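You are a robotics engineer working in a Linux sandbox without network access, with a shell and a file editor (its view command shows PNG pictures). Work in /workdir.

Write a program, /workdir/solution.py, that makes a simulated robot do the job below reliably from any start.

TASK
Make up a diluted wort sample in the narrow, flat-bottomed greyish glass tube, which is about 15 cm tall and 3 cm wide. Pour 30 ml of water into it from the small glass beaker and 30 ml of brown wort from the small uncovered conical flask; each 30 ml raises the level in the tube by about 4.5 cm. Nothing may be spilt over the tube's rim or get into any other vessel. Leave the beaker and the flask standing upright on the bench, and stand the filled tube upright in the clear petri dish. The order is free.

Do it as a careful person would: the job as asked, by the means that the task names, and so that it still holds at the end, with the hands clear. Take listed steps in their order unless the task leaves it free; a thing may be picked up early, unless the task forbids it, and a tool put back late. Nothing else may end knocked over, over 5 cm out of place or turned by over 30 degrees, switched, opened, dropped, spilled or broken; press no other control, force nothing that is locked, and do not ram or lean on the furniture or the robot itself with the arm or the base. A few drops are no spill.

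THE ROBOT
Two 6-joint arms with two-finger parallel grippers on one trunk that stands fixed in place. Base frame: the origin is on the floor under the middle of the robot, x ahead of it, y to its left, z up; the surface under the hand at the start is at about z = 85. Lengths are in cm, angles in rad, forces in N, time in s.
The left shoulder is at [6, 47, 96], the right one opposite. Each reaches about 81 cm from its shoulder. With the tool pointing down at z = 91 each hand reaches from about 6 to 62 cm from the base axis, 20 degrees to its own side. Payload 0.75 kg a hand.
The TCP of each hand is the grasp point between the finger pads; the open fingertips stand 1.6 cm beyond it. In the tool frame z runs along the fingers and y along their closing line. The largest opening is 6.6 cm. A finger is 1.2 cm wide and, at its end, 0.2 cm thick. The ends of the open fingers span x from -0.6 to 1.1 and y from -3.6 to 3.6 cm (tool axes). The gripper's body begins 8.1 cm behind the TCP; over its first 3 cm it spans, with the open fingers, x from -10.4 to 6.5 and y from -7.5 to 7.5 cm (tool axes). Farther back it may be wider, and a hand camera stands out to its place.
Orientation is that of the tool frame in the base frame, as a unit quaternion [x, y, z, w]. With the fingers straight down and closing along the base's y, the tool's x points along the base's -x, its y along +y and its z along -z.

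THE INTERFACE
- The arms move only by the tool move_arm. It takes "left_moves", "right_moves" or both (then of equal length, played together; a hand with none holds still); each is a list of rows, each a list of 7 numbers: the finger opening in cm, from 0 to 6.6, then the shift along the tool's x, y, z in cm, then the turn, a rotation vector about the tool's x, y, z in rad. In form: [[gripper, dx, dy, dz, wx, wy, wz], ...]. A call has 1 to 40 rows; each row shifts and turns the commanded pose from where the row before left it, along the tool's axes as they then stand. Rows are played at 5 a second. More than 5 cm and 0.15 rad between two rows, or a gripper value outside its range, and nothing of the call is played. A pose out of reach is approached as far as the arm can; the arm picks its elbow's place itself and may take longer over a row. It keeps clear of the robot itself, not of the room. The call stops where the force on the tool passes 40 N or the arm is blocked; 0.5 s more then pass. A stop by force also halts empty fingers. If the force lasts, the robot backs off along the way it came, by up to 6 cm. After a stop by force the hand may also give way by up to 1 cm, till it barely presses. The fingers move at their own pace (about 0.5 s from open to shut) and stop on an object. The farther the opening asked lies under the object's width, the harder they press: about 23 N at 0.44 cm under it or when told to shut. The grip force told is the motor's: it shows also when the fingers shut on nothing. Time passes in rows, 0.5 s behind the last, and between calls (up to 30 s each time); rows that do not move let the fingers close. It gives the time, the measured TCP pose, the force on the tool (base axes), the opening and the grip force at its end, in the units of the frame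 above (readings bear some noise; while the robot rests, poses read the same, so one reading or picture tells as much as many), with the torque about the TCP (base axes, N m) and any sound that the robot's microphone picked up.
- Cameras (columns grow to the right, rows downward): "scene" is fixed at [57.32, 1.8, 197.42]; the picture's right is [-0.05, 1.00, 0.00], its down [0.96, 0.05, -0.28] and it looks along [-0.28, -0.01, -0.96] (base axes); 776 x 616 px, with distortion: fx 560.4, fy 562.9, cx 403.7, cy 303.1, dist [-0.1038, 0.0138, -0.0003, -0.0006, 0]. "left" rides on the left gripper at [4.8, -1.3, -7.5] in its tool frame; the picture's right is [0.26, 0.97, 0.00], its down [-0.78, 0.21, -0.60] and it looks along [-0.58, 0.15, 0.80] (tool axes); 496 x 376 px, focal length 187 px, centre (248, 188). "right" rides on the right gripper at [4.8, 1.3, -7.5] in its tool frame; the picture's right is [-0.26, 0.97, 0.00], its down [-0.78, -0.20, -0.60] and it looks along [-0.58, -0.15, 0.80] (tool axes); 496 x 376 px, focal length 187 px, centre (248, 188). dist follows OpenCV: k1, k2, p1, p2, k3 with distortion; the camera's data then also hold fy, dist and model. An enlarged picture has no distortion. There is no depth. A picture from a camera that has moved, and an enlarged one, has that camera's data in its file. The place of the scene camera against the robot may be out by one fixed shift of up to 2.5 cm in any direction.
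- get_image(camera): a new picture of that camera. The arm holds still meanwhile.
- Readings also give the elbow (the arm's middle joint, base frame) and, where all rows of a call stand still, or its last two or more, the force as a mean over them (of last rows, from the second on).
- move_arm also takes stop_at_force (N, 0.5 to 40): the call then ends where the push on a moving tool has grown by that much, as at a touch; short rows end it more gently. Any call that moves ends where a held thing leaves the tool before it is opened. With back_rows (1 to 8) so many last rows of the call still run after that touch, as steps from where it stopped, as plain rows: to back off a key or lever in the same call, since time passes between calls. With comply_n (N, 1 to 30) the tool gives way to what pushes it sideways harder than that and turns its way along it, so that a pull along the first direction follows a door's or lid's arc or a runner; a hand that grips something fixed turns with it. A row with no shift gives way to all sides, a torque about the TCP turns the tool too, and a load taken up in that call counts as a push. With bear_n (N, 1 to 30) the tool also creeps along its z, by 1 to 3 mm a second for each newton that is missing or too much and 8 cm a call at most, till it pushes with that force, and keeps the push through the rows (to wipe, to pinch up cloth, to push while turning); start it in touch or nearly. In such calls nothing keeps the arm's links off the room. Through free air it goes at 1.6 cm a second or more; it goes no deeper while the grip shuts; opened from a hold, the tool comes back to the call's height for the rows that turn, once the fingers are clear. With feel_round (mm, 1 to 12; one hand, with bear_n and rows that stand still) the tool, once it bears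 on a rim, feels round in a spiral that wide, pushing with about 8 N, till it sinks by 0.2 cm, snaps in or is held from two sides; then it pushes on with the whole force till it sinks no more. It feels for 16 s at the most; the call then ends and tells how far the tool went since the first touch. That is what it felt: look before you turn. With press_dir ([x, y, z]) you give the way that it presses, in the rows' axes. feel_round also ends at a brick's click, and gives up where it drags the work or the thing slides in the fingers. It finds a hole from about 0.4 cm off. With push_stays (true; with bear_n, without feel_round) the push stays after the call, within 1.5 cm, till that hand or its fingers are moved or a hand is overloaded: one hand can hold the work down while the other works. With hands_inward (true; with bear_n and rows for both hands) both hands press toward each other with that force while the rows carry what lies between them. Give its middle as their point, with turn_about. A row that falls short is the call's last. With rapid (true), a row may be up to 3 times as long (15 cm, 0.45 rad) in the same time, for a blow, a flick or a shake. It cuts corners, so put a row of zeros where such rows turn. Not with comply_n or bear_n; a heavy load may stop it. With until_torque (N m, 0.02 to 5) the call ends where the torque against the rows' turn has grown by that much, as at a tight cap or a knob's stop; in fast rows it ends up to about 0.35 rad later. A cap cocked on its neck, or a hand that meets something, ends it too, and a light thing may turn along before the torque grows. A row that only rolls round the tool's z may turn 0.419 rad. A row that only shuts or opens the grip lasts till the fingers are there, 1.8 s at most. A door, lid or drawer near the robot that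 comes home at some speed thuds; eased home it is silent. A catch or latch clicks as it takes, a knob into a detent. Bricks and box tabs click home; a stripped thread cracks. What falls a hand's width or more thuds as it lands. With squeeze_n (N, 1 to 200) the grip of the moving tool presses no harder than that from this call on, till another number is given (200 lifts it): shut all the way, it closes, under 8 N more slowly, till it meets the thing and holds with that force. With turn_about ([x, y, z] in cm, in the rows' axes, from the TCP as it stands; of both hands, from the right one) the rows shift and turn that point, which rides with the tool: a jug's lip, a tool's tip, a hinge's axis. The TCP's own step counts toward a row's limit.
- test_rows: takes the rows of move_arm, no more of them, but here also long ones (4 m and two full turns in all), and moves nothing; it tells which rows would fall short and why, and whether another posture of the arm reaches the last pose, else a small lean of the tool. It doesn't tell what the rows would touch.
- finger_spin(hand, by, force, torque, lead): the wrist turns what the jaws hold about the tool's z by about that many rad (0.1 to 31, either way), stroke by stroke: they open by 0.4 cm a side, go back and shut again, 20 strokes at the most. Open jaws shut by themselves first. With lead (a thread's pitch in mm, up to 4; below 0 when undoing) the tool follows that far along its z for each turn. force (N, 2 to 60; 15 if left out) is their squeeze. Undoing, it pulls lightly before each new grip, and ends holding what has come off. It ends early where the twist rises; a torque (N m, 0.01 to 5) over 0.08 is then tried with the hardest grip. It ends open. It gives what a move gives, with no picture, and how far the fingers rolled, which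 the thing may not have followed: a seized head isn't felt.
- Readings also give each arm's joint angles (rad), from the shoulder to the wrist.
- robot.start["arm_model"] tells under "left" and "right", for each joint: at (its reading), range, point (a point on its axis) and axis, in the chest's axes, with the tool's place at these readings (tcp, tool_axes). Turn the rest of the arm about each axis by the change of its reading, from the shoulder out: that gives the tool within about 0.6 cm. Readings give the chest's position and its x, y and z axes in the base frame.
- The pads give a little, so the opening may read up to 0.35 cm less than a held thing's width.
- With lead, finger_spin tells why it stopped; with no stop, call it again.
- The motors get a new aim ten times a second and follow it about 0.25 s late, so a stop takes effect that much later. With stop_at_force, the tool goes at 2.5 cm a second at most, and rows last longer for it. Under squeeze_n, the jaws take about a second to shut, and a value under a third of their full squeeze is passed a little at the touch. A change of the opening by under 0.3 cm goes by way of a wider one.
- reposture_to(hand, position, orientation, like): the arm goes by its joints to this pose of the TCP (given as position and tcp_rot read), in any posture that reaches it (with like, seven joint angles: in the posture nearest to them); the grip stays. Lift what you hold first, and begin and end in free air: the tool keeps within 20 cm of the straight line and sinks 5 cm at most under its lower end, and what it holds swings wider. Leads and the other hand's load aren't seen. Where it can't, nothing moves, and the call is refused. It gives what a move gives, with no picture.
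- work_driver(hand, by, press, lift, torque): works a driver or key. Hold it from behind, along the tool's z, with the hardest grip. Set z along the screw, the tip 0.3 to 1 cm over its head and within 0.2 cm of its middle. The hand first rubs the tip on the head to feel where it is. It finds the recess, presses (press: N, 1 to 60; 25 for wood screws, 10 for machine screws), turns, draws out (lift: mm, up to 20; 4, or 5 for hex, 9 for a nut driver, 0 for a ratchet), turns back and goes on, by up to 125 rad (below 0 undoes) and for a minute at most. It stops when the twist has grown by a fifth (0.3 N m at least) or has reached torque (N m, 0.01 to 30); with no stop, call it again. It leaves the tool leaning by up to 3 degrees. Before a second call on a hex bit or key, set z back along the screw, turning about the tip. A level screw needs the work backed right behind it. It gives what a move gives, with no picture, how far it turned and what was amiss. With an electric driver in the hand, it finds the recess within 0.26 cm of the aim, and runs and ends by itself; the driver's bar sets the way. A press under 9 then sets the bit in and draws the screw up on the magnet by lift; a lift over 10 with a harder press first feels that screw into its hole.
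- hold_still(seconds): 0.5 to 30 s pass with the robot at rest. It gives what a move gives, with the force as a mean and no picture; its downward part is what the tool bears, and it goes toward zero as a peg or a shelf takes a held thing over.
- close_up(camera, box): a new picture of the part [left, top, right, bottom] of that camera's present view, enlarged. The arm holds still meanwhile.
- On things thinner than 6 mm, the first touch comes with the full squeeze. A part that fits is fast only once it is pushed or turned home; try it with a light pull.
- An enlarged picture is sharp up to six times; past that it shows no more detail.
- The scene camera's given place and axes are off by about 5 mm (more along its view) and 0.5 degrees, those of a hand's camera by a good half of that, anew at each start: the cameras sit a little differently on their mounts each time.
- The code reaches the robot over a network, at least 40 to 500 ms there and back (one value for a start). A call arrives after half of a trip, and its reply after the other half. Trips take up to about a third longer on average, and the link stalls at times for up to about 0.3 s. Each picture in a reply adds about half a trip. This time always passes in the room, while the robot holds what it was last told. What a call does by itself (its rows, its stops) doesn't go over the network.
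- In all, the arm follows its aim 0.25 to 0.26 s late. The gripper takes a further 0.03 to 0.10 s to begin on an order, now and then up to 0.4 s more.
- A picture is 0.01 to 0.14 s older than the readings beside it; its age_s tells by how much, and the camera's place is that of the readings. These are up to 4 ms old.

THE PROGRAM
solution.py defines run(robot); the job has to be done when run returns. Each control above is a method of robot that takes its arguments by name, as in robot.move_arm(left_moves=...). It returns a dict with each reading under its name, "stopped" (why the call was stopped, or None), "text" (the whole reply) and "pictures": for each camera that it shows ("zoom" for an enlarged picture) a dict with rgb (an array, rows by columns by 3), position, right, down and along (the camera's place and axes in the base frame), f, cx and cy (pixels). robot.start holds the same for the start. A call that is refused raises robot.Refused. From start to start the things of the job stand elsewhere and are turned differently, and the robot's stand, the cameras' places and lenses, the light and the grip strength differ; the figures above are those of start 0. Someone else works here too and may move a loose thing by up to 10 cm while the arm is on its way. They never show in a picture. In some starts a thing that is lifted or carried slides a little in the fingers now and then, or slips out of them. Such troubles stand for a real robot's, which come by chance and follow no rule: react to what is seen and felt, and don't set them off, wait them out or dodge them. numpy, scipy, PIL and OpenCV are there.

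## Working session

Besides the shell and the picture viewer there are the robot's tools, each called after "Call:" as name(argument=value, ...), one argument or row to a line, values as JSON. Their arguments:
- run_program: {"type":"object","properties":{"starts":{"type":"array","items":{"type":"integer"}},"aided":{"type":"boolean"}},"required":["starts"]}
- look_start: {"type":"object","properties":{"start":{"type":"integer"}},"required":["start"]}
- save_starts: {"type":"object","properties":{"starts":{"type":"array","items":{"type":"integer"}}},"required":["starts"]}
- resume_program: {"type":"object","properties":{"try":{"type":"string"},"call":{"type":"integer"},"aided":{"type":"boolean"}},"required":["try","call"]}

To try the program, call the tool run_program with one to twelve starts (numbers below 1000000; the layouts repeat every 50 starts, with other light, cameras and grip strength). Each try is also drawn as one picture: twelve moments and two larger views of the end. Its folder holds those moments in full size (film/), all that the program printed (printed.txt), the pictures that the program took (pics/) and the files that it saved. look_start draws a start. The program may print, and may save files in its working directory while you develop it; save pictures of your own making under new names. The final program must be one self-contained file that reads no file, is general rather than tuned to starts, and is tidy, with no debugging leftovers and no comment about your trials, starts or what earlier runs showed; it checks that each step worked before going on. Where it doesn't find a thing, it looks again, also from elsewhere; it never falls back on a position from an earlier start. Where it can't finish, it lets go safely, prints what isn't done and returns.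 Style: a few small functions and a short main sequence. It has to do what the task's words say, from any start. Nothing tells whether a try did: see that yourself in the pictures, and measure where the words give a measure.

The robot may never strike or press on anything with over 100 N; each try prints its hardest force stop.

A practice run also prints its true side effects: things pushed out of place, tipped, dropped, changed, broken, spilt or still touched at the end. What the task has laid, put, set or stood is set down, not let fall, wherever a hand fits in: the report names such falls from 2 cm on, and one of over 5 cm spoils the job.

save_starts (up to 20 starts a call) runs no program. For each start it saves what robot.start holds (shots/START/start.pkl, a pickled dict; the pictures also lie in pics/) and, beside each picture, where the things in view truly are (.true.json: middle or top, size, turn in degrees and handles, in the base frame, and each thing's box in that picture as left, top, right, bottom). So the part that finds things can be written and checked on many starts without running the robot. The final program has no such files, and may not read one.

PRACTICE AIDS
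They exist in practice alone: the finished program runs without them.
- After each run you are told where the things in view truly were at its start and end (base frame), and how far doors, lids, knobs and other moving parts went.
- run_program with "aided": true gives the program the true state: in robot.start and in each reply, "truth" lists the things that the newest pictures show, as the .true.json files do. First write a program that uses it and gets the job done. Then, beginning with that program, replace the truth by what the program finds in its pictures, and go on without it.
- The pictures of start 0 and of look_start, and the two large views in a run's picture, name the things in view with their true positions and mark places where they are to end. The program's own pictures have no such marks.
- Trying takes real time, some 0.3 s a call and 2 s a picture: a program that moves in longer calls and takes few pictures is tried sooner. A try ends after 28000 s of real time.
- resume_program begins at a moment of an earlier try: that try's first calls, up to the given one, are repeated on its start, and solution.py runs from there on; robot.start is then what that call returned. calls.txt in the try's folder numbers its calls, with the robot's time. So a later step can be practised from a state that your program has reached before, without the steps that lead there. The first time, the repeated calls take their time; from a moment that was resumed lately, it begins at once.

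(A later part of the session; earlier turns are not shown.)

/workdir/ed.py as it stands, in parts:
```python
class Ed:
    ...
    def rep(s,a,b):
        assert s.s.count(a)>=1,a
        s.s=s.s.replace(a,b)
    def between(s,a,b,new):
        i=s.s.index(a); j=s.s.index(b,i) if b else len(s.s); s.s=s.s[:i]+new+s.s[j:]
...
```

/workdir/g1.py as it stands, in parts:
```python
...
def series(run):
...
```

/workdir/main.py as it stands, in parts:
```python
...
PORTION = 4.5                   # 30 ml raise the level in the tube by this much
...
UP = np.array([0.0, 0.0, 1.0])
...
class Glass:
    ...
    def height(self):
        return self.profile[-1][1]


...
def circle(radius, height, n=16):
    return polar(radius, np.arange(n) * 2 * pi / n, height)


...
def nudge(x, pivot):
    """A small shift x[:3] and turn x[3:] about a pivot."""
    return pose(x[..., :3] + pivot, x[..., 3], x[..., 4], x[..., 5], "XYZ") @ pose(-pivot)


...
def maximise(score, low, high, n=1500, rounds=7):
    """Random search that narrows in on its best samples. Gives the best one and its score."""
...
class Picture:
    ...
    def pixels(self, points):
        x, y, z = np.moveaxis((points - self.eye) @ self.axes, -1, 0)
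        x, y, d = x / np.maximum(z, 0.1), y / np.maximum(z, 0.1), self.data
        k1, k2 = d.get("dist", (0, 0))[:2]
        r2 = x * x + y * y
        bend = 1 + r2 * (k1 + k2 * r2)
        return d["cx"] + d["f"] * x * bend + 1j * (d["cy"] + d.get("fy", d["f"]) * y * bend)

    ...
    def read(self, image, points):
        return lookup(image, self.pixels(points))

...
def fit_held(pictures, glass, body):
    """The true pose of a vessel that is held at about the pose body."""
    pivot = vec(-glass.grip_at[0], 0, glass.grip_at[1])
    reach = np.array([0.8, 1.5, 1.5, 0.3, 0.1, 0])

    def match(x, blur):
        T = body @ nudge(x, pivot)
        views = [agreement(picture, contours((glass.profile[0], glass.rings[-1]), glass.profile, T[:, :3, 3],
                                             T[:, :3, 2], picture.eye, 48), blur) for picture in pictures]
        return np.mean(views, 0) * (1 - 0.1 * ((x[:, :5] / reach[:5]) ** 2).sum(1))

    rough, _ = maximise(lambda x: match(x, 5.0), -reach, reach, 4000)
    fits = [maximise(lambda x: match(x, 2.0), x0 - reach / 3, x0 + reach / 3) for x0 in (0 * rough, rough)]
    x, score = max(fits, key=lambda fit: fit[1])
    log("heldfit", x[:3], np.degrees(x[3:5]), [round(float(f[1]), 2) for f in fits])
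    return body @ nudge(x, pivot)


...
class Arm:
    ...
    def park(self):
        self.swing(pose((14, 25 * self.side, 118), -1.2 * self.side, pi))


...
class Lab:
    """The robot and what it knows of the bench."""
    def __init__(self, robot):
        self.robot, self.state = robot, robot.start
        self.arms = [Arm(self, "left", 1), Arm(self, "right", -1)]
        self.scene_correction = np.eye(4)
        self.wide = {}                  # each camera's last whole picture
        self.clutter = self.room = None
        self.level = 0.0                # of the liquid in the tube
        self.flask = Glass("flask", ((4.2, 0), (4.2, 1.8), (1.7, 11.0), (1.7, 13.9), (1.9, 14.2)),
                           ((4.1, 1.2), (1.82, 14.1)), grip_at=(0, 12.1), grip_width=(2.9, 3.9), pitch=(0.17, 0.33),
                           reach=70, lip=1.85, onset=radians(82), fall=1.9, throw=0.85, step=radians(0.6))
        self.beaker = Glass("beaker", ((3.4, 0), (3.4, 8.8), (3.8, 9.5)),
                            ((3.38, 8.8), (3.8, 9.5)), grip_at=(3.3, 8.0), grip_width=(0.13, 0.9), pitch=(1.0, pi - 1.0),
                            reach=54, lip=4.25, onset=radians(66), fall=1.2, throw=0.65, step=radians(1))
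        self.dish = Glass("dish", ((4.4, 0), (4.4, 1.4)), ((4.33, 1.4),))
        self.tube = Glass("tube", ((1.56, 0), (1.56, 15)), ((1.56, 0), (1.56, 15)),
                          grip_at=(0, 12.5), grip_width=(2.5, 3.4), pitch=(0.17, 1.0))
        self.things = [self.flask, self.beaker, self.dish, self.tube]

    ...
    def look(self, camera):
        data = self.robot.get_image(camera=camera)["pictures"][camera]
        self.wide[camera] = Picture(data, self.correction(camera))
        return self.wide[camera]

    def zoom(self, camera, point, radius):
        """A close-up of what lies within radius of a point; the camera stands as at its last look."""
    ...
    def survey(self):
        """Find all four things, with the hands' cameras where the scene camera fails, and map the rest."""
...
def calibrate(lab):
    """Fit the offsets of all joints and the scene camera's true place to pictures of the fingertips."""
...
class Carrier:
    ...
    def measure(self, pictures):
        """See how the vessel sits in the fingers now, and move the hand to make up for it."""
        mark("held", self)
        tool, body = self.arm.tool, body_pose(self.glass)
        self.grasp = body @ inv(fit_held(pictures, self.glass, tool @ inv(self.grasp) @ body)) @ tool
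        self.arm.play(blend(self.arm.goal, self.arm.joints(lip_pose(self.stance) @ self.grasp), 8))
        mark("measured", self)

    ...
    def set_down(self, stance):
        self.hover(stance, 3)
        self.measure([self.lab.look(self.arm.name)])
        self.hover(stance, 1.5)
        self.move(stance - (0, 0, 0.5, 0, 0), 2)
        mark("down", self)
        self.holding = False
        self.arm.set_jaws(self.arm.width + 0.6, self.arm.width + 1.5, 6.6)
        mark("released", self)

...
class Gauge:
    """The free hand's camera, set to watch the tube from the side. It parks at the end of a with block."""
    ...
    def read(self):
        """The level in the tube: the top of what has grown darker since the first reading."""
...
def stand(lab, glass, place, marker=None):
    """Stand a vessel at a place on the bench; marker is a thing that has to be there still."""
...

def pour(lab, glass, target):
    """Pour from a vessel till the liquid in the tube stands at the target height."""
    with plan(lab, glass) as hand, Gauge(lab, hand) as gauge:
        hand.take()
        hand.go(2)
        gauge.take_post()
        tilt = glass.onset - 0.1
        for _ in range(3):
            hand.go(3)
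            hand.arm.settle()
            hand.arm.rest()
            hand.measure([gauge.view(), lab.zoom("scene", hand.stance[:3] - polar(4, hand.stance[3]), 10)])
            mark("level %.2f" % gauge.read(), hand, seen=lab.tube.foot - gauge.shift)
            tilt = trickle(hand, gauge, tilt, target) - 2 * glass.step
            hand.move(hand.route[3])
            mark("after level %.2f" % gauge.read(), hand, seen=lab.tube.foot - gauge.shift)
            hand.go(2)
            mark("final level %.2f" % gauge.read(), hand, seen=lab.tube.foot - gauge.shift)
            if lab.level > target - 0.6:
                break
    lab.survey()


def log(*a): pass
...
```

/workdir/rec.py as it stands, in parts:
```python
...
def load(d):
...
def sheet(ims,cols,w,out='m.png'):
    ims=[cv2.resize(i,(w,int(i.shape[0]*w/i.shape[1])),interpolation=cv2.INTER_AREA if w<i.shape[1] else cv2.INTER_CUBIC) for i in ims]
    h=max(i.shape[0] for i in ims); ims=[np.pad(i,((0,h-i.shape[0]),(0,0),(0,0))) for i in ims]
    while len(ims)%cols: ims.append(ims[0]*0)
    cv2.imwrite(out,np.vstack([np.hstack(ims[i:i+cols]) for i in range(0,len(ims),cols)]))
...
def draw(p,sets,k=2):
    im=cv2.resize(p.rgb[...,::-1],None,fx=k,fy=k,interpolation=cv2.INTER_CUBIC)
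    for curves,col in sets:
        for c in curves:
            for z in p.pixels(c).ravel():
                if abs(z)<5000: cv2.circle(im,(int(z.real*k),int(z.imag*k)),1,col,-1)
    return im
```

```bash
cd /workdir; cat harness.py rec.py ed.py lg.sh h2.py off.py offall.sh dev_solution.py show.py strip.py g1.py; ls runs
```

```text
import sys; sys.path.insert(0,'/workdir')
import numpy as np, traceback, importlib, shutil, time, os, pickle, glob
import main, rec
importlib.reload(rec); importlib.reload(main)
def run(robot,job=None,cached=False):
    shutil.copy('/workdir/main.py','main_used.py')
    r=rec.Rec(robot); f=open('log.txt','w'); t0=time.process_time()
    def log(*a):
        print(f'#{r.n} t={r.last["clock"]:.0f}',*a,file=f,flush=True)
    r.log=log
    def mark(tag,c=None,**kw):
        s=''
        if c is not None:
            g=c.glass; body=c.arm.tool@np.linalg.inv(c.grasp)@main.body_pose(g)
            mid=main.placed(body,np.array([[0,0,g.height/2]]))[0]; tilt=np.degrees(np.arccos(np.clip(body[2,2],-1,1)))
            t=r.truth.get(g.name)
            s=f'{g.name} w={c.arm.width:.2f} tilt {tilt:.1f}'
            if t: s+=f' true {t["tilt"]} true-believed {np.array(t["centre"])-mid}'
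            s+=f' lag {c.arm.tool[:3,3]-c.arm.forward(c.arm.goal)[:3,3]}'
            kw.update(believed=body,tool=c.arm.tool,glass=g.name,tube=c.lab.tube.foot,arm=c.arm.name)
        log('MARK',tag,s); r.note('mark',mark=tag,**kw)
    main.log=log; main.mark=mark
    move=main.Carrier.move
    def cmove(self,*a,**k):
        move(self,*a,**k)
        if self.holding: mark('~',self)
    main.Carrier.move=cmove
    init=main.Picture.__init__
    def pinit(self,*a,**k):
        init(self,*a,**k); r.note('picture',eye=self.eye.copy(),axes=self.axes.copy())
    main.Picture.__init__=pinit
    cal=main.calibrate; cf=(['-']+sorted(glob.glob('/workdir/runs/*_start'+os.getcwd().split('start')[-1]+'/calib.pkl')))[-1]
    def calibrate(lab):
        if cached and os.path.exists(cf):
            lab.scene_correction,lab.arms[0].offsets,lab.arms[1].offsets=pickle.load(open(cf,'rb'))
        else:
            cal(lab); pickle.dump((lab.scene_correction,lab.arms[0].offsets,lab.arms[1].offsets),open('calib.pkl','wb'))
    main.calibrate=calibrate
    try: (job or main.run)(r)
    except Exception as x: print('EXC',repr(x)); log(traceback.format_exc())
    log('END cpu',round(time.process_time()-t0),{k:(v['centre'],v['tilt']) for k,v in r.truth.items()})
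"""Development only: records every call of a try, and loads the record again."""
import time, pickle, numpy as np, cv2, glob, os
np.set_printoptions(precision=2,suppress=True,linewidth=190)
NAMES={'tube':'comparison tube','beaker':'small beaker','flask':'small wort flask','dish':'petri dish'}
class Rec:
    def __init__(s,robot):
        s.r=robot; s.start=robot.start; s.Refused=robot.Refused; s.n=0; s.tag=''; s.log=print; s.truth={}; s.f=open('rec.pkl','wb'); s.see(robot.start); s.last=robot.start
    def see(s,r):
        for t in r.get('truth') or []:
            for k,v in NAMES.items():
                if t['name']==v: s.truth[k]=t
    def note(s,kind,**kw):
        pickle.dump(dict(n=s.n,call=kind,tag=s.tag,truth=dict(s.truth),**kw),s.f); s.f.flush()
    def __getattr__(s,name):
        def call(**kw):
            s.n+=1
            t0=time.time(); r=getattr(s.r,name)(**kw); wall=time.time()-t0; s.see(r)
            if 'left_position' in r: s.last=r
            for k,p in (r.get('pictures') or {}).items(): p['id']=f'{s.n:03d}_{k}'
            pics={k:{a:b for a,b in p.items() if a!='rgb'} for k,p in (r.get('pictures') or {}).items()}
            ex=[l for l in r['text'].split('\n') if not l.startswith(('left_','right_','chest','clock','stops so far')) and 'joints allow' not in l]
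            if (ex or r['stopped']) and not pics: s.log(f'{name} TEXT',ex,r['stopped'])
            s.note(name,wall=wall,kw=kw,pics=pics,read={k:v for k,v in s.last.items() if k not in('pictures','truth','arm_model')})
            return r
        return call
def load(d):
    out=[]
    with open(d+'/rec.pkl','rb') as f:
        while True:
            try: out.append(pickle.load(f))
            except EOFError: break
    files=iter(sorted((f for f in glob.glob(d+'/pics/*.png') if '/000_' not in f),key=lambda f:int(os.path.basename(f).split('_')[0])))
    for e in out:
        e['dir']=d
        if e.get('pics'): e['file']=next(files)
    return out
def pic(e):
    p=dict(list(e['pics'].values())[0]); p['rgb']=cv2.imread(e['file'])[...,::-1].copy(); return p
def sheet(ims,cols,w,out='m.png'):
    ims=[cv2.resize(i,(w,int(i.shape[0]*w/i.shape[1])),interpolation=cv2.INTER_AREA if w<i.shape[1] else cv2.INTER_CUBIC) for i in ims]
    h=max(i.shape[0] for i in ims); ims=[np.pad(i,((0,h-i.shape[0]),(0,0),(0,0))) for i in ims]
    while len(ims)%cols: ims.append(ims[0]*0)
    cv2.imwrite(out,np.vstack([np.hstack(ims[i:i+cols]) for i in range(0,len(ims),cols)]))
def pictures(E):
    """call number -> main.Picture as the program had it"""
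    import main as M
    out={}
    for a,b in zip(E,E[1:]):
        if a.get('pics') and b['call']=='picture':
            def make(a=a,b=b):
                p=M.Picture(pic(a),np.eye(4)); p.eye=b['eye'].copy(); p.axes=b['axes']; p.camera=a['kw']['camera']; p.truth=a['truth']; p.read_=a['read']; return p
            out[a['n']]=make
    return out
def draw(p,sets,k=2):
    im=cv2.resize(p.rgb[...,::-1],None,fx=k,fy=k,interpolation=cv2.INTER_CUBIC)
    for curves,col in sets:
        for c in curves:
            for z in p.pixels(c).ravel():
                if abs(z)<5000: cv2.circle(im,(int(z.real*k),int(z.imag*k)),1,col,-1)
    return im
class Ed:
    def __init__(s,f='main.py'): s.f=f; s.s=open(f).read()
    def rep(s,a,b):
        assert s.s.count(a)>=1,a
        s.s=s.s.replace(a,b)
    def between(s,a,b,new):
        i=s.s.index(a); j=s.s.index(b,i) if b else len(s.s); s.s=s.s[:i]+new+s.s[j:]
    def __enter__(s): return s
    def __exit__(s,t,*a):
        if t is None: open(s.f,'w').write(s.s)
#!/bin/bash
grep -v -e tips -e ' fit ' -e 'MARK ~' runs/$1/log.txt | sed 's/MARK //; s/true-believed//; s/array//g; s/  */ /g' | cut -c1-170
import rec,main as M,numpy as np,off,cam,cv2,sys,time
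from main import *
lab=M.Lab(off.Fake(cam.load(0)[0])); L=[]; M.log=lambda *a:L.append(a)
for run in sys.argv[1:]:
  E=rec.load('runs/'+run); P=rec.pictures(E); marks=[e for e in E if e['call']=='mark']
  for i,e in enumerate(marks):
    g=getattr(lab,e['glass']); T=e['believed']; t=e['truth'][g.name]
    if e['mark']=='hover':
        p=P[e['n']](); f=np.r_[t['centre'][:2],85]; x=fit_standing(p,g,np.r_[T[:2,3],85],.7); print('hover',g.name,L[-1][2]-f,L[-1][3],'believed',T[:2,3]-f[:2])
    if e['mark']=='held':
        pour='seen' in marks[i+1]; ps=[P[n]() for n in ((e['n']-2,e['n']) if pour else (e['n']-1,))]
        if pour: ps[0].eye+=e['tube']-marks[i+1]['seen']
        t0=time.time(); B=fit_held(ps,g,T); d=np.r_[e['tube'][:2]-e['truth']['tube']['centre'][:2],0]*pour
        mid=lambda T:placed(T,np.array([[0,0,g.height/2]]))[0]-d-t['centre']
        print('held',g.name,pour,*L[-1][1:],'err before',mid(T),'after',mid(B),'tilt',np.degrees(np.arccos(B[2,2])).round(1),t['tilt'],round(time.time()-t0,1))
"""offline: planner on the saved starts, with true places"""
import sys,time,numpy as np,cv2,cam,main as M
from rec import NAMES,sheet
class Fake:
    def __init__(s,d): s.start=d
    def get_image(s,camera): return s.start
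def setup(s):
    d,t=cam.load(s); lab=M.Lab(Fake(d)); w=lab.look('scene')
    for g in lab.things:
        x=[a for a in t if a['name']==NAMES[g.name]][0]; g.foot=np.r_[x['centre'][:2],85.]
        if g.name=='beaker': g.spout=np.radians(x['yaw']+180)
    f,_=M.maximise(lambda F:M.standing_match(w,lab.tube,F,1.),lab.tube.foot-(3,3,0),lab.tube.foot+(3,3,0))
    lab.scene_correction=M.pose(lab.tube.foot-f); lab.look('scene'); lab.map_clutter(lab.things); return lab
if __name__=='__main__':
  for s in map(int,sys.argv[1:]):
    lab=setup(s); o=[]
    def log(k,*a):
        if k=='plan': o.append(f'{a[0][0]}{a[1][0]}'+(f'{a[2]:+d} {np.delete(a[3],1).round(1)} {a[4]} '+' '.join(f'{"eg"[i%2]}{i//2}={m:.1f}' for i,m in enumerate(a[5]) if m<.7) if a[4]<-.25 else ''))
        elif k=='station': o.append(f'S{a[0][0]} {a[1][:2].round().astype(int)} {a[2]}')
        else: o.append(f'w{a[0][0]:.1f}')
    M.log=log; t0=time.time()
    def stand(lab,g,P):
        if P is not g.foot: M.plan(lab,g,P); g.foot=P
    def stand(lab,g,P):
        if P is not g.foot:
            c=M.plan(lab,g,P); g.foot=P
            if g.spout is not None: g.spout+=c.route[-1,3]-c.route[0,3]
    M.stand=stand
    try:
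        M.arrange(lab,[lab.flask,lab.beaker])
        for g in (lab.flask,lab.beaker):
            c=M.plan(lab,g); M.watching_pose(lab,lab.other(c.arm),c)
        stand(lab,lab.tube,lab.dish.foot)
    except M.Mishap as e: o.append('FAIL')
    print(s,'|'.join(' '.join(x.replace('. ',' ').replace('.]',']').replace('[ ','[').split()) for x in o),flush=True)
(python3 off.py $(seq 0 19) > o1.txt & python3 off.py $(seq 20 39) > o2.txt; wait); cat o1.txt o2.txt
import sys; sys.path.insert(0,'/workdir')
import harness
def run(robot): harness.run(robot,None,True)
"""show.py rundir cols width n1 n2 ... : montage of the pictures of those calls (hand pictures turned upright)"""
import sys,cv2,rec,numpy as np
E=rec.load('runs/'+sys.argv[1]); P={e['n']:e for e in E if e.get('pics')}
ims=[]
for n in map(int,sys.argv[4:]):
    n=min(P,key=lambda k:abs(k-n)); e=P[n]; im=cv2.imread(e['file'])
    if e['kw']['camera']!='scene': im=im[::-1,::-1].copy()
    cv2.putText(im,str(n),(5,25),0,.8,(0,0,255),2); ims.append(im)
rec.sheet(ims,int(sys.argv[2]),int(sys.argv[3]))
"""strip.py rundir cols width x0 x1 n... : cropped montage"""
import sys,rec,cv2,numpy as np
E=rec.load('runs/'+sys.argv[1]); P={e['n']:e for e in E if e.get('pics')}
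ims=[]; x0,x1=map(float,sys.argv[4:6]); ns=[]
for a in sys.argv[6:]:
    if ':' in a:
        v=list(map(int,a.split(':'))); ns+=[n for n in P if v[0]<=n<=v[1] and P[n]['kw']['camera']!='scene'][::(v+[1])[2]]
    else: ns.append(int(a))
for n in ns:
    im=cv2.imread(P[n]['file'])[::-1,::-1]; h,w=im.shape[:2]; 
    im=im[:,int(x0*w):int(x1*w)].copy(); cv2.putText(im,str(n),(2,14),0,.5,(0,0,255),1); ims.append(im)
rec.sheet(ims,int(sys.argv[2]),int(sys.argv[3]))
import sys,rec,main as M,numpy as np,cv2
from main import *
def series(run):
    E=rec.load('runs/'+run); P=rec.pictures(E); out=[]; last=None
    lab=None
    for e in E:
        if e['call']=='mark' and 'level' in e['mark']:
            p=P[max(n for n in P if n<=e['n'])]()
            if last!=e['glass']:
                out.append([]); last=e['glass']
                seen=e.get('seen')
                if seen is None:
                    import off,cam; tube=M.Lab(off.Fake(cam.load(0)[0])).tube
                    seen,_=maximise(lambda f:standing_match(p,tube,f,2.),e['tube']-1.5,e['tube']+1.5,4000)
            out[-1].append((e['n'],p,seen,e))
    return out
def strip(p,foot):
    h=np.arange(0,14,.05); away=np.arctan2(*(foot-p.eye)[1::-1])+np.linspace(-.9,.9,21)
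    return np.log(p.read(cv2.GaussianBlur(p.rgb.astype(np.float32),(0,0),1),foot+polar(1.45,away,h[:,None]))+10)
if __name__=='__main__':
    rows=[]
    for run in sys.argv[1:]:
        for S in series(run):
            R=strip(*S[0][1:3]); row=[]
            for n,p,f,e in S[-34:]:
                D=strip(p,f)-R; D-=np.median(D[-60:],(0,1))
                row.append(np.pad(cv2.resize(np.clip(128+D[::-1,:,::-1]*600,0,255).astype(np.uint8),(50,280)),((0,4),(0,4),(0,0))))
            row=np.hstack(row); rows.append(np.pad(row,((0,0),(0,34*54-row.shape[1]),(0,0))))
    cv2.imwrite('m.png',np.vstack(rows))
003_start0
004_start0
005_start0
006_start0
007_start0
008_start0
009_start50
010_start1
010_start50
011_start10
011_start13
011_start14
011_start16
011_start19
011_start2
011_start21
011_start26
011_start3
011_start32
011_start35
011_start5
012_start13
012_start14
012_start2
012_start21
013_start0
014_start28
015_start24
015_start4
015_start7
```

```bash
cd /workdir; sh lg.sh 015_start7 | head -40; echo; grep -n -i -A3 -B3 "left the\|slip\|leaves" runs/013_start0/log.txt | cut -c1-220 | head -30; cat o1.txt o2.txt | cut -c1-200
```

```text
#57 t=205 calib [ 1.26 0.02 -0.1 ] [ 0.13 -0.09 -0.18 -0.34 -0.15 0.17 0.63 0.9 2.59 0.13 -0.06 0.37 -0.54 1. 2.55] 0.069
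#62 t=205 survey [('flask', ([-0.51, -0.09])), ('beaker', ([-0.52, -0. ])), ('dish', ([-0.64, 0.1 ])), ('tube', ([-0.48, -0.1 ]))]
#62 t=205 station tube [ 33.61 -17.83 85. ] 1.09 [-2.01]
#62 t=205 plan tube left 1 [ 0.45 -1.45 -0.98 17. 12.17] 1.04
#65 t=223 hover tube w=6.59 tilt 0.4 true 0 [ 0.4 0.13 -5.1 ] lag [ 0.06 -0.05 0.1 ]
#70 t=229 before grip tube w=6.59 tilt 0.1 true 0 [ 0.47 -0.08 0.05] lag [ 0.03 0.15 -0.05]
#72 t=232 gripped tube w=2.89 tilt 0.2 true 1 [ 0.27 0.01 -0.14] lag [ 0.09 -0.12 0.14]
#73 t=234 move_arm TEXT ['stopped in row 10 (left hand): the held thing left the tool; the commanded pose is now the measured one'] stopped in row 10 (left hand): the hel
#76 t=245 stopped in row 10 (left hand): the held thing left the tool; the commanded pose is now the measured one
#119 t=308 Traceback (most recent call last):
 File "/workdir/main.py", line 872, in run
 step()
 ~~~~^^
 File "/workdir/main.py", line 868, in <lambda>
 for step in (lambda: arrange(lab, [lab.flask, lab.beaker]), lambda: pour(lab, lab.flask, PORTION), lambda: pour(lab, lab.beaker, 2 * PORTION),
 ~~~~~~~^^^^^^^^^^^^^^^^^^^^^^^^^^^^^^
 File "/workdir/main.py", line 805, in arrange
 stand(lab, lab.tube, handy_place(lab, lab.tube, reaches))
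 ~~~~~^^^^^^^^^^^^^^^^^^^^^^^^^^^^^^^^^^^^^^^^^^^^^^^^^^^^
 File "/workdir/main.py", line 792, in stand
 hand.take()
 ~~~~~~~~~^^
 File "/workdir/main.py", line 758, in take
 self.move(self.route[1], 7)
 ~~~~~~~~~^^^^^^^^^^^^^^^^^^
 File "/workdir/main.py", line 716, in move
 self.arm.play(self.arm.joints(lip_pose(way) @ self.grasp))
 ~~~~~~~~~~~~~^^^^^^^^^^^^^^^^^^^^^^^^^^^^^^^^^^^^^^^^^^^^^
 File "/workdir/main.py", line 403, in play
 raise Mishap(reply["stopped"] or f"the {self.name} hand fell short")
main.Mishap: stopped in row 10 (left hand): the held thing left the tool; the commanded pose is now the measured one

During handling of the above exception, another exception occurred:

Traceback (most recent call last):
 File "/workdir/harness.py", line 34, in run
 try: (job or main.run)(r)
 ~~~~~~~~~~~~~~~~~^^^
 File "/workdir/main.py", line 877, in run
 lab.survey()

39-#91 t=219 fit flask [40.12 22.61 85.  ] 0.61
40-#93 t=222 MARK before grip flask w=6.59 tilt 0.5 true 0 true-believed [ 0.31 -0.19  0.  ] lag [ 0.01  0.07 -0.  ]
41-#95 t=226 MARK gripped flask w=3.25 tilt 0.5 true 1 true-believed [ 0.19 -0.22  0.13] lag [ 0.07  0.18 -0.13]
42:#96 t=229 move_arm TEXT ['stopped in row 14 (left hand): the held thing left the tool; the commanded pose is now the measured one'] stopped in row 14 (left hand): the held thing left the tool; the commanded pose is no
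43-#101 t=239 fit flask [41.98 22.15 85.  ] 0.62
44-#102 t=239 fit beaker [34.93  1.9  85.  ] 0.79
45-#103 t=239 fit dish [ 55.16 -13.59  85.  ] 0.75
0 St [45 10] 1.15|tl|fl|w-0.4|bl+1 [1 -0.8 13.3 13.4] -0.51 g1=0.7|w0.3|tr
1 St [48 -11] 0.97|tr|fl|w0.6|br-1 [1 -0.1 17 14.3] -1.07 g0=0.2|w-1.0|tr
2 Sb [38 8] 0.97|bl|St [38 21] 1.17|fl+1 [0.3 -1.6 17 14.6] -0.69 g0=0.3 g1=0.6|w-0.4|bl|w1.5|tl
3 St [35 0] 0.95|tl|fl|w-0.5|br|w-1.1|tl
4 Sb [42 -29] 1.2|br|St [39 -6] 1.19|tr|fl|w0.5|br|w-1.2|tr
5 Sb [47 -21] 1.16|br|St [42 -7] 1.16|tl+1 [0.6 0.3 16.7 15.5] -1.02 g1=-0.0|fl+1 [0.3 -0.8 17 16.9] -0.26 g1=0.5|w1.0|br|w-1.2|tl-1 [0.2 0.4 16.2 5.6] -0.63 g1=0.7 g2=0.6
6 St [47 -11] 1.07|tr|fr|w1.2|br-1 [1.1 1.4 9.7 10.2] -0.36|w-0.3|tr
7 St [36 -18] 0.98|tl|fl|w1.0|br|w-1.0|tr
8 St [40 -1] 0.76|tl|fl|w-1.1|br-1 [1.3 0.5 11.4 4 ] -0.61 g0=0.4|w-1.1|tr
9 St [48 -9] 0.84|tr|fl|w-0.5|br-1 [1.2 1.6 13.5 5.5] -0.28|w-0.5|tr
10 Sb [42 12] 0.92|bl|St [40 23] 0.92|tl|fl|w-1.1|bl|w1.6|tl-1 [0.2 -0.3 14.8 4 ] -1.06 g1=0.4 g2=0.4
11 Sb [46 -27] 1.19|br|St [43 -8] 1.18|tl|fl|w0.6|br|w-0.9|tr
12 St [36 -16] 1.12|tl|fl|w1.0|br|w-1.1|tr
13 St [47 -11] 1.07|tr|fl|w0.5|br+1 [1.4 0.7 5.2 4 ] -0.44 g0=0.7|w-1.9|tr
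14 Sb [37 6] 0.8|bl-1 [1 0.6 4 17 ] -0.86 e0=0.5 e1=0.5|St [40 19] 1.17|tl|fl|w-1.1|bl|w0.4|tr-1 [0.3 -0.5 4 15.7] -0.26
15 Sb [42 -23] 1.19|br|St [39 -4] 1.19|tl|fl|w-0.5|br|w-1.0|tr
16 St [34 11] 1.2|tl|fl|w-1.1|bl|w1.1|tl
17 St [35 20] 1.1|tl|fl+1 [0.3 -0.8 7.5 13.4] -0.49 g0=0.4|w-0.5|bl|w1.1|tl
18 St [36 -17] 1.1|tl|fl|w1.0|br|w-0.8|tr
19 Sb [42 -27] 1.2|br|St [39 -5] 1.19|tr|fl|w0.6|br|w-1.2|tr
20 Sb [42 -25] 1.2|br|St [39 -6] 1.19|tl|fl|w0.5|br|w-1.1|tr
21 St [36 -16] 1.16|tr|fl|w1.0|br|w-1.1|tr
22 Sb [42 -24] 1.19|br|St [39 -5] 1.19|tr|fl|w-0.6|br|w-1.0|tr
23 St [45 18] 1.17|tl|fl|w-0.4|bl|w1.4|tl-1 [0.3 0.3 10.2 4.2] -0.65 g1=0.5 g2=0.7
24 St [38 -3] 1.17|tr-1 [0.5 -0.3 4 15.5] -0.28|fl|w0.5|br|w-1.1|tr
25 St [36 -1] 1.1|tl|fl|w-0.5|br+1 [1 0.4 17 13.5] -0.47|w1.2|tl
26 St [44 -9] 1.16|tl|fl|w0.9|br-1 [1.1 2.4 6.1 13.3] -0.49 g1=0.6|w-1.0|tr
27 Sb [46 -30] 1.19|br|St [44 -9] 1.18|tl|fl|w0.6|br|w-1.2|tr
28 St [45 -10] 1.16|tl|fl|w0.7|br+1 [1.4 -1 16.8 5.3] -0.3|w-1.4|tr
29 St [36 -17] 1.03|tr|fr|w-0.5|br+1 [1.6 -2.5 4.3 4.7] -0.33|w-1.5|tr
30 St [39 4] 1.17|fl+1 [0.3 -1.5 16.8 8.3] -0.42 g0=0.7 g1=0.5|w0.6|bl-1 [2 -0.9 14 15.4] -1.38 g0=-0.1|w1.3|tr
31 Sb [41 13] 1.15|bl|St [35 1] 1.11|tl|fl|w0.7|bl|w1.1|tr
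32 St [35 0] 1.01|tl|fl|w-0.5|br-1 [1.6 -1 4 4 ] -1.27 g0=0.5 e1=0.3 e2=0.4|w-1.2|tl
33 St [35 -18] 0.96|tr|fl|w1.0|br-1 [1.1 0.6 17 17 ] -0.41 g0=0.6|w-0.1|tr
34 St [44 19] 1.18|tl|fl+1 [0.3 -0.7 13.2 8.3] -0.74 g1=0.2|w-1.0|bl|w0.3|tl-1 [0.2 -0 16.3 5.3] -0.77 g1=0.5 g2=0.5
35 St [36 -1] 1.1|tl|fl|w0.4|br|w-1.1|tr
36 Sb [44 -30] 1.18|br|St [39 -6] 1.19|tl|fl|w0.6|br|w-1.1|tl+1 [0.2 -0.1 11 4.2] -0.76 g1=0.6 g2=0.6
37 Sb [44 18] 1.14|bl|St [41 5] 1.14|tl|fl+1 [0.2 -1.9 12.8 16 ] -0.38 g0=0.6 g1=0.6|w0.8|bl|w1.1|tr
38 St [39 -14] 1.17|tr|fl|w0.8|br|w-1.3|tr
39 St [36 -17] 1.11|tl|fl|w1.0|br|w-1.5|tr
```

```bash
cd /workdir; python3 - <<'E'
import rec
E=rec.load('runs/015_start7')
for e in E:
    if e['call'] not in('mark','picture') and 70<=e['n']<=90:
        t=e['truth']['tube']; print(e['n'],e['call'],e['kw'].get('camera'),t['centre'],t['tilt'],t['yaw'],e['read']['left_position'],e['read']['left_grip_width'])
E
python3 show.py 015_start7 2 776 77 86
```

```text
70 move_arm None [50.5, 18.3, 92.5] 0 -122.0 [50.17, 18.33, 97.18] 6.59
71 move_arm None [50.5, 18.3, 92.5] 0 -122.0 [50.23, 18.08, 97.36] 5.11
72 move_arm None [50.4, 18.1, 92.5] 1 -125.0 [50.24, 18.06, 97.37] 2.89
73 move_arm None [41.6, 22.4, 86.6] 90 -86.0 [50.15, 18.18, 108.11] 0.0
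74 move_arm None [41.6, 22.8, 86.5] 90 -87.0 [50.16, 18.05, 107.73] 6.59
75 move_arm None [41.6, 22.8, 86.5] 90 -87.0 [50.01, 18.03, 113.91] 6.59
76 move_arm None [41.6, 22.8, 86.5] 90 -87.0 [13.82, 25.19, 117.76] 6.59
77 get_image scene [41.6, 22.8, 86.5] 90 -87.0 [13.82, 25.19, 117.76] 6.59
78 close_up scene [41.6, 22.8, 86.5] 90 -87.0 [13.82, 25.19, 117.76] 6.59
79 close_up scene [41.6, 22.8, 86.5] 90 -87.0 [13.82, 25.19, 117.76] 6.59
80 close_up scene [41.6, 22.8, 86.5] 90 -87.0 [13.82, 25.19, 117.76] 6.59
81 close_up scene [41.6, 22.8, 86.5] 90 -87.0 [13.82, 25.19, 117.76] 6.59
82 close_up scene [41.6, 22.8, 86.5] 90 -87.0 [13.82, 25.19, 117.76] 6.59
83 close_up scene [41.6, 22.8, 86.5] 90 -87.0 [13.82, 25.19, 117.76] 6.59
84 move_arm None [41.6, 22.8, 86.5] 90 -87.0 [27.02, 25.31, 119.86] 6.59
85 get_image left [41.6, 22.8, 86.5] 90 -87.0 [27.02, 25.31, 119.86] 6.59
86 close_up left [41.6, 22.8, 86.5] 90 -87.0 [27.02, 25.31, 119.86] 6.59
87 close_up left [41.6, 22.8, 86.5] 90 -87.0 [27.02, 25.31, 119.86] 6.59
88 close_up left [41.6, 22.8, 86.5] 90 -87.0 [27.02, 25.31, 119.86] 6.59
89 move_arm None [41.6, 22.8, 86.5] 90 -87.0 [13.86, 24.97, 118.0] 6.59
90 move_arm None [41.6, 22.8, 86.5] 90 -87.0 [13.83, 25.01, 117.96] 6.59
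```

View /workdir/m.png

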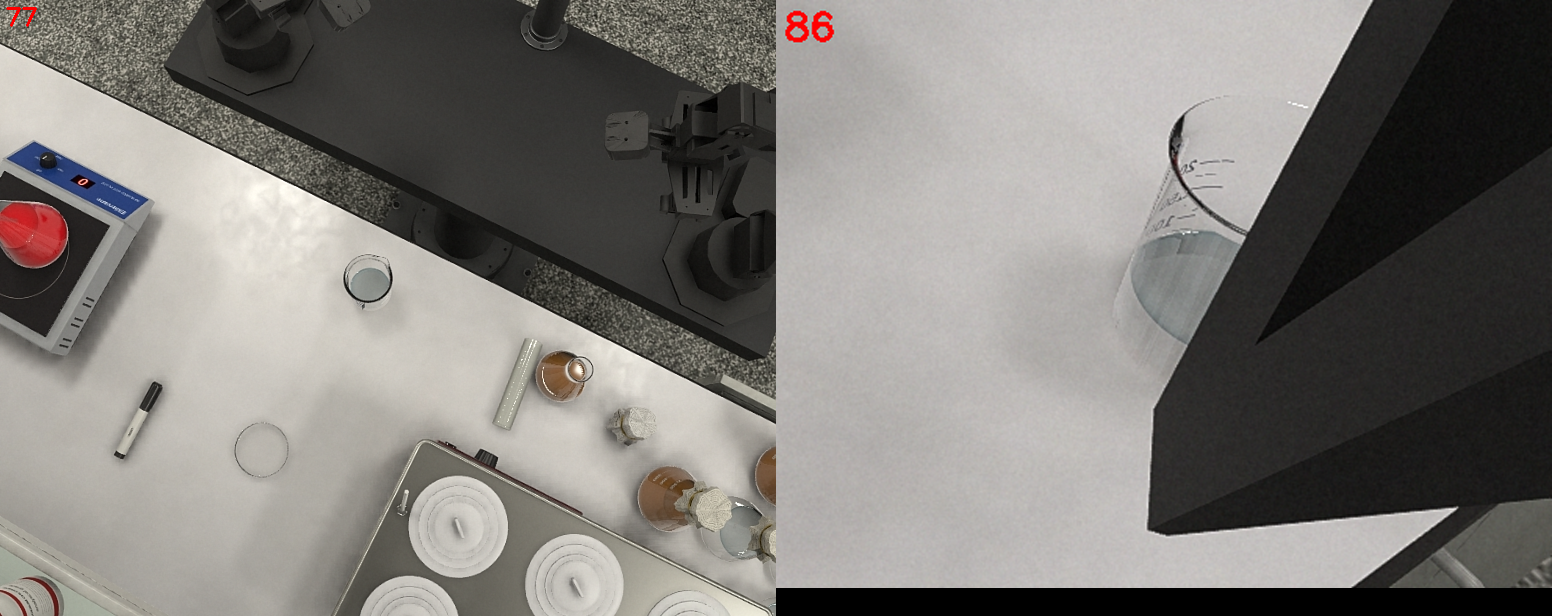

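```bash
cd /workdir; python3 show.py 015_start7 2 776 78 81 82 83
```

```text
(no output)
```

View /workdir/m.png

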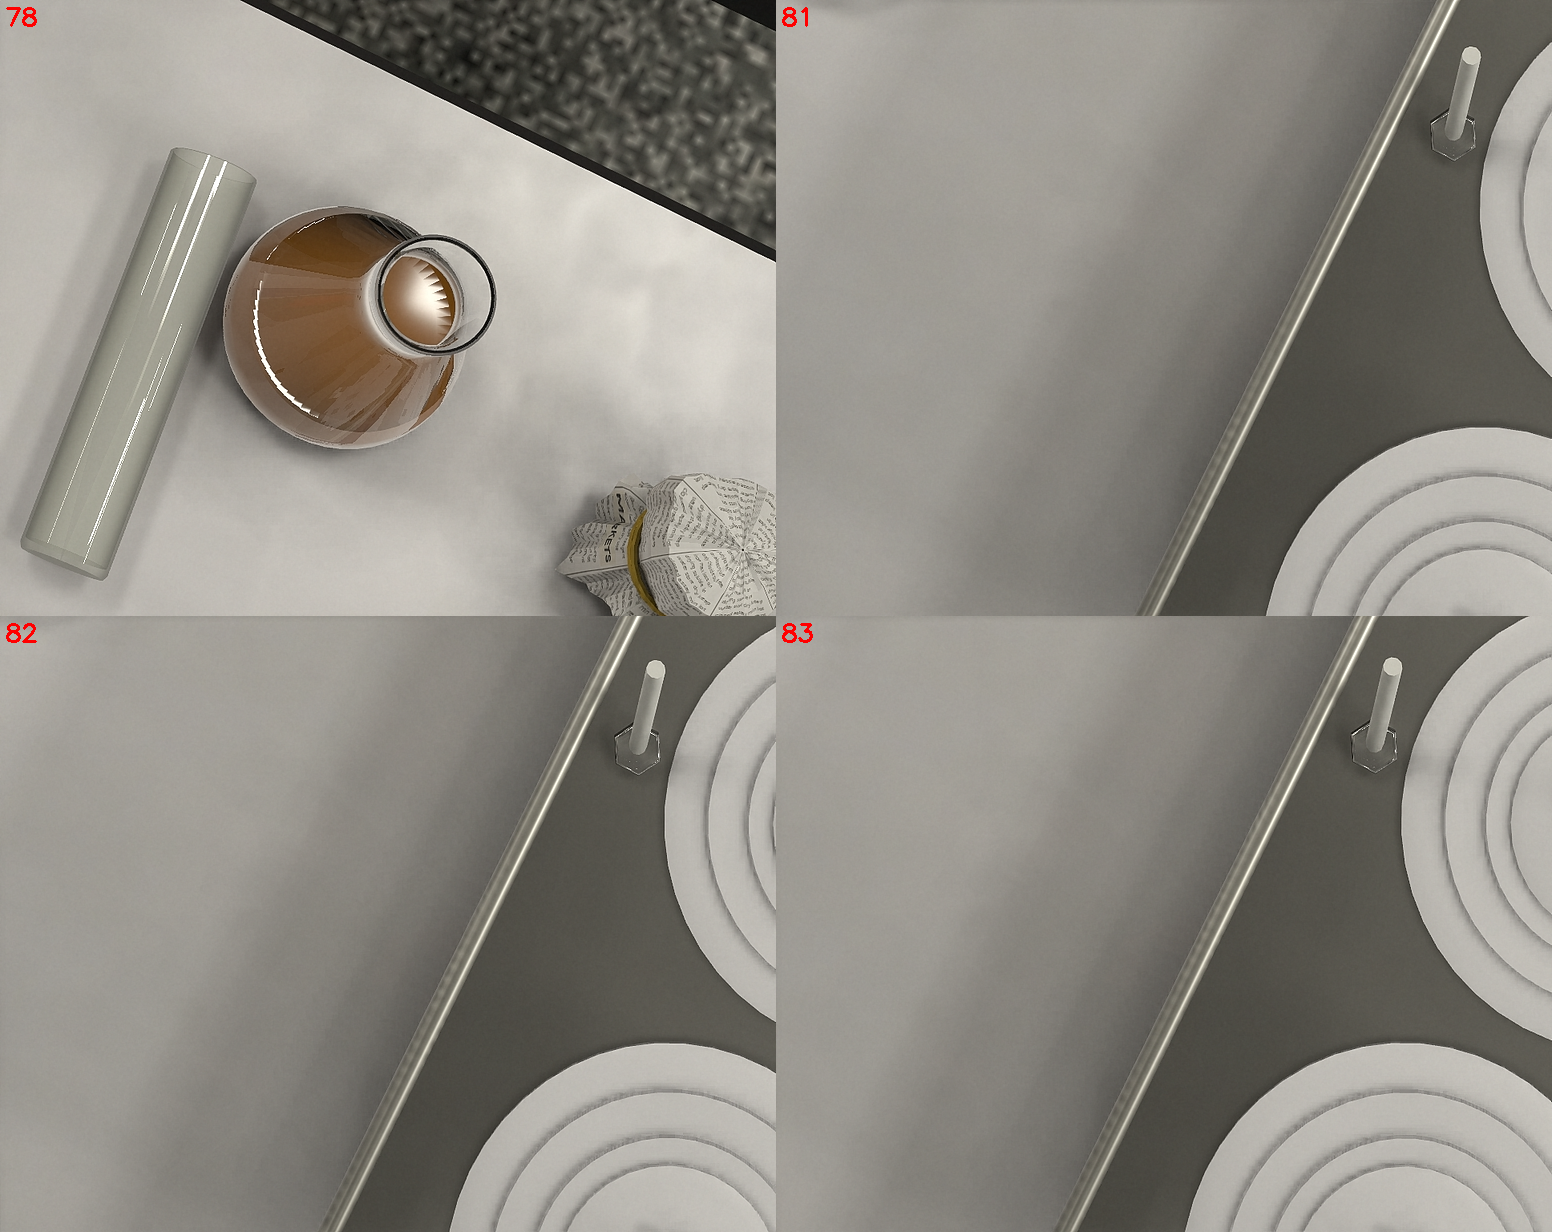

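```bash
cd /workdir; cp main.py main_v3.py; python3 - <<'E'
from ed import Ed
with Ed() as e:
    e.rep('''    fits = [maximise(lambda x: match(x, 2.0), x0 - reach / 3, x0 + reach / 3) for x0 in (0 * rough, rough)]
    x, score = max(fits, key=lambda fit: fit[1])
    log("heldfit", x[:3], np.degrees(x[3:5]), [round(float(f[1]), 2) for f in fits])
    return body @ nudge(x, pivot)
''','''    near, far = (maximise(lambda x: match(x, 2.0), x0 - reach / 3, x0 + reach / 3) for x0 in (0 * rough, rough))
    x, score = far if far[1] > 1.25 * near[1] else near
    log("heldfit", x[:3], np.degrees(x[3:5]), round(float(near[1]), 2), round(float(far[1]), 2))
    return body @ nudge(x, pivot) if score > 0.22 else body
''')
    e.rep('''        self.measure([self.lab.look(self.arm.name)])
''','''        self.measure([self.lab.look(self.arm.name), self.lab.zoom("scene", stance[:3] - 7 * UP, 12)])
''')
    e.rep('''def pour(lab, glass, target):
    """Pour from a vessel till the liquid in the tube stands at the target height."""
''','''def pour(lab, glass):
    """Pour from a vessel till it has raised the level in the tube by one portion."""
    target = lab.targets.setdefault(glass, lab.level + PORTION)
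    if lab.level > target - 0.6:
        return
''')
    e.rep('''        self.level = 0.0                # of the liquid in the tube
''','''        self.level = 0.0                # of the liquid in the tube
        self.targets = {}               # the level that each vessel is to fill it to
''')
    e.between('def run(robot):',None,'''def attempt(lab, step, *arguments):
    """Try a step till it has worked, with a fresh look at the bench after each mishap."""
    for tries in range(4):
        try:
            if tries:
                lab.survey()
            step(lab, *arguments)
            return True
        except (Mishap, lab.robot.Refused) as why:
            print("Mishap:", why)
            log("MISHAP", why)
    return False


def prepare(lab):
    for arm in lab.arms:
        arm.park()
    calibrate(lab)
    lab.survey()


def run(robot):
    lab = Lab(robot)
    steps = {"finding the glassware": (prepare,),
             "making room to pour": (arrange, [lab.flask, lab.beaker]),
             "pouring the wort": (pour, lab.flask),
             "pouring the water": (pour, lab.beaker),
             "standing the tube in the dish": (lambda lab: stand(lab, lab.tube, lab.dish.foot, lab.dish),)}
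    for done, step in enumerate(steps.values()):
        if not attempt(lab, *step):
            print("Not done:", ", ".join(list(steps)[done:]))
            return
    print(f"Done: the tube stands in the dish, filled to {lab.level:.1f} cm.")
''')
with Ed('rec.py') as e:
    e.rep('''                if t['name']==v: s.truth[k]=t
''','''                if t['name']==v:
                    o=s.truth.get(k)
                    if o and np.linalg.norm(np.subtract(o['centre'],t['centre']))>0.6 and min(x.get(a+'_grip_width',9) for x in (r,s.last) for a in('left','right'))>6: s.log('MOVED',k,o['centre'],t['centre'],t['tilt'],r.get('left_position'),r.get('right_position'))
                    s.truth[k]=t
''')
E
cat > g2.py <<'E'
import sys,g1,main as M,numpy as np,types
for run in sys.argv[1:]:
    lab=types.SimpleNamespace(level=0,tube=types.SimpleNamespace())
    for S in g1.series(run):
        G=M.Gauge.__new__(M.Gauge); G.lab=lab; G.before=None; o=[]
        for n,p,f,e in S:
            lab.tube.foot=f; G.view=lambda:p; o.append('%.2f'%G.read())
        print(run,e['glass'],*o)
E
python3 g2.py 015_start24
```

```text
015_start24 flask 0.00 0.00 0.00 0.00 0.00 0.00 0.00 0.00 0.00 0.00 0.00 0.00 1.35 1.35 2.60 2.25 2.40 2.35 2.30 2.30 2.30 2.30 2.25 2.25 2.25 2.40 2.95 3.65 4.15 4.45 4.45 4.80 4.80 4.80
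015_start24 beaker 4.80 4.80 4.80 4.80 4.80 5.30 5.65 6.10 6.60 7.10 7.35 7.85 8.55 8.90 9.30 9.70 10.10 11.25 11.25 11.30 11.30 11.30 11.30 11.25 11.25 11.25 11.30 11.25 11.25 11.25
```

```bash
cd /workdir; python3 g1.py 015_start24; cp m.png m0.png; grep -n "level" runs/015_start24/log.txt | cut -c1-40 | tail -32 | tr '\n' ';'
```

```text
93:#187 t=342 MARK level 4.70 flask w=3.;94:#189 t=351 MARK level 4.70 flask w=3.;112:#235 t=422 MARK level 4.60 beaker w=;113:#237 t=424 MARK level 4.60 beaker w=;114:#239 t=425 MARK level 4.60 beaker w=;115:#241 t=426 MARK level 4.70 beaker w=;116:#243 t=427 MARK level 4.55 beaker w=;117:#245 t=428 MARK level 0.00 beaker w=;118:#247 t=429 MARK level 0.95 beaker w=;119:#249 t=430 MARK level 0.95 beaker w=;120:#251 t=431 MARK level 1.00 beaker w=;121:#253 t=432 MARK level 1.05 beaker w=;122:#255 t=433 MARK level 0.90 beaker w=;123:#257 t=434 MARK level 0.95 beaker w=;124:#259 t=435 MARK level 0.95 beaker w=;125:#261 t=436 MARK level 0.95 beaker w=;126:#263 t=437 MARK level 0.95 beaker w=;127:#265 t=438 MARK level 7.50 beaker w=;128:#267 t=440 MARK level 7.75 beaker w=;129:#269 t=441 MARK level 9.05 beaker w=;130:#271 t=444 MARK level 9.05 beaker w=;131:#273 t=448 MARK level 9.15 beaker w=;132:#275 t=457 MARK level 9.10 beaker w=;133:#277 t=458 MARK level 9.10 beaker w=;134:#279 t=459 MARK level 9.10 beaker w=;135:#281 t=460 MARK level 9.15 beaker w=;136:#283 t=462 MARK level 9.10 beaker w=;137:#285 t=463 MARK level 9.15 beaker w=;138:#287 t=464 MARK level 9.05 beaker w=;139:#289 t=467 MARK level 9.10 beaker w=;140:#291 t=472 MARK level 9.05 beaker w=;141:#293 t=480 MARK level 9.15 beaker w=;
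```

View /workdir/m0.png

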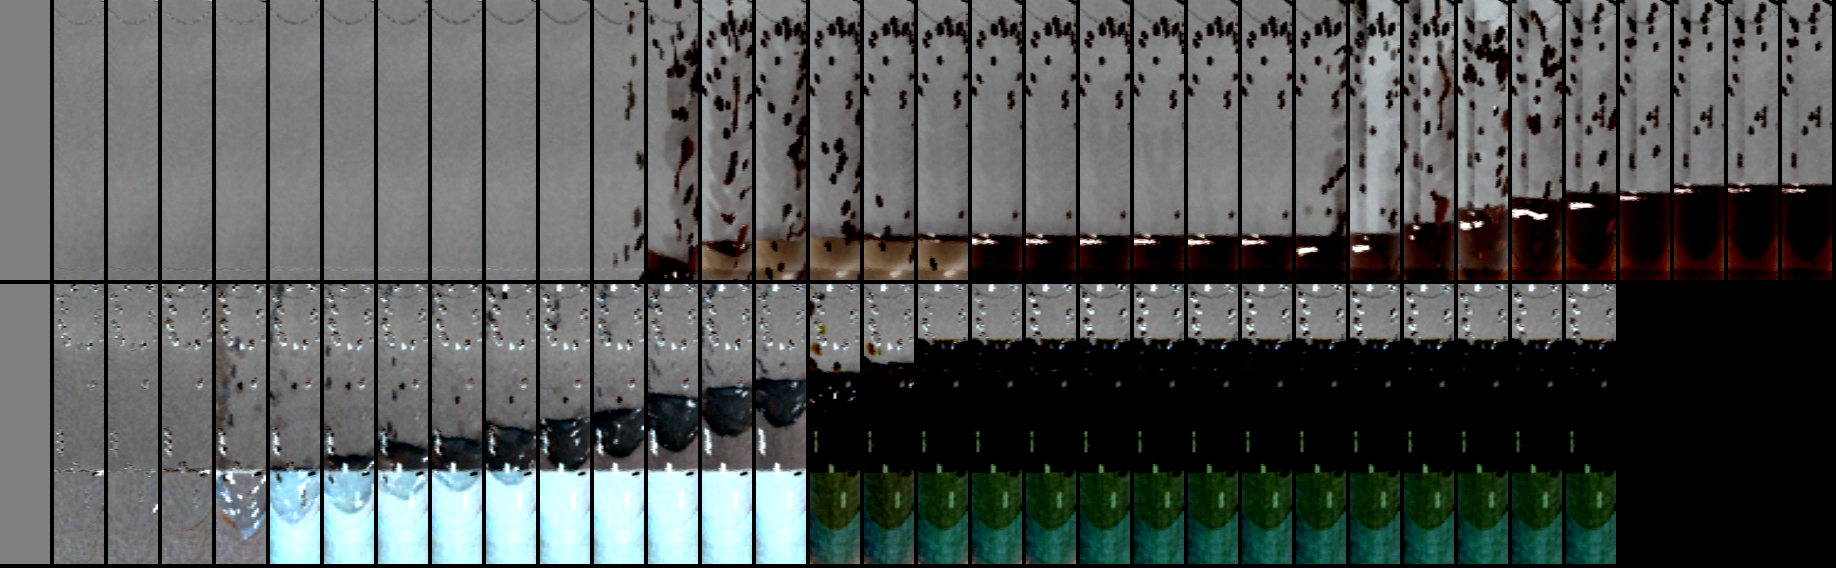

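```bash
cd /workdir; cat > g3.py <<'E'
import sys,g1,rec,main as M,numpy as np,cv2
S=g1.series('015_start24'); ims=[]
for s,i in ((0,-1),(1,0),(1,8),(1,13),(1,15),(1,16),(1,-1)):
    n,p,f,e=S[s][i]
    im=rec.draw(p,[([f+M.circle(1.5,h,30)],c) for h,c in ((0,(255,0,0)),(4.7,(0,255,0)),(9.1,(0,0,255)),(11.25,(255,255,0)),(15,(255,0,0)))],3)
    z=p.pixels(f+7.5*M.UP)*3; im=im[::-1,::-1]; x=int(im.shape[1]-z.real); ims.append(im[300:,x-130:x+130]); print(n,f,p.eye)
rec.sheet(ims,7,260)
E
python3 g3.py
```

```text
189 [37.66 -2.82 84.77] [ 46.94 -23.42 114.52]
235 [37.89 -3.43 85.1 ] [ 32.52  23.17 114.66]
251 [37.89 -3.43 85.1 ] [ 32.58  23.19 114.58]
261 [37.89 -3.43 85.1 ] [ 32.6   23.19 114.53]
265 [37.89 -3.43 85.1 ] [ 32.59  23.17 114.49]
267 [37.89 -3.43 85.1 ] [ 32.6   23.17 114.49]
293 [37.89 -3.43 85.1 ] [ 32.68  23.1  114.23]
```

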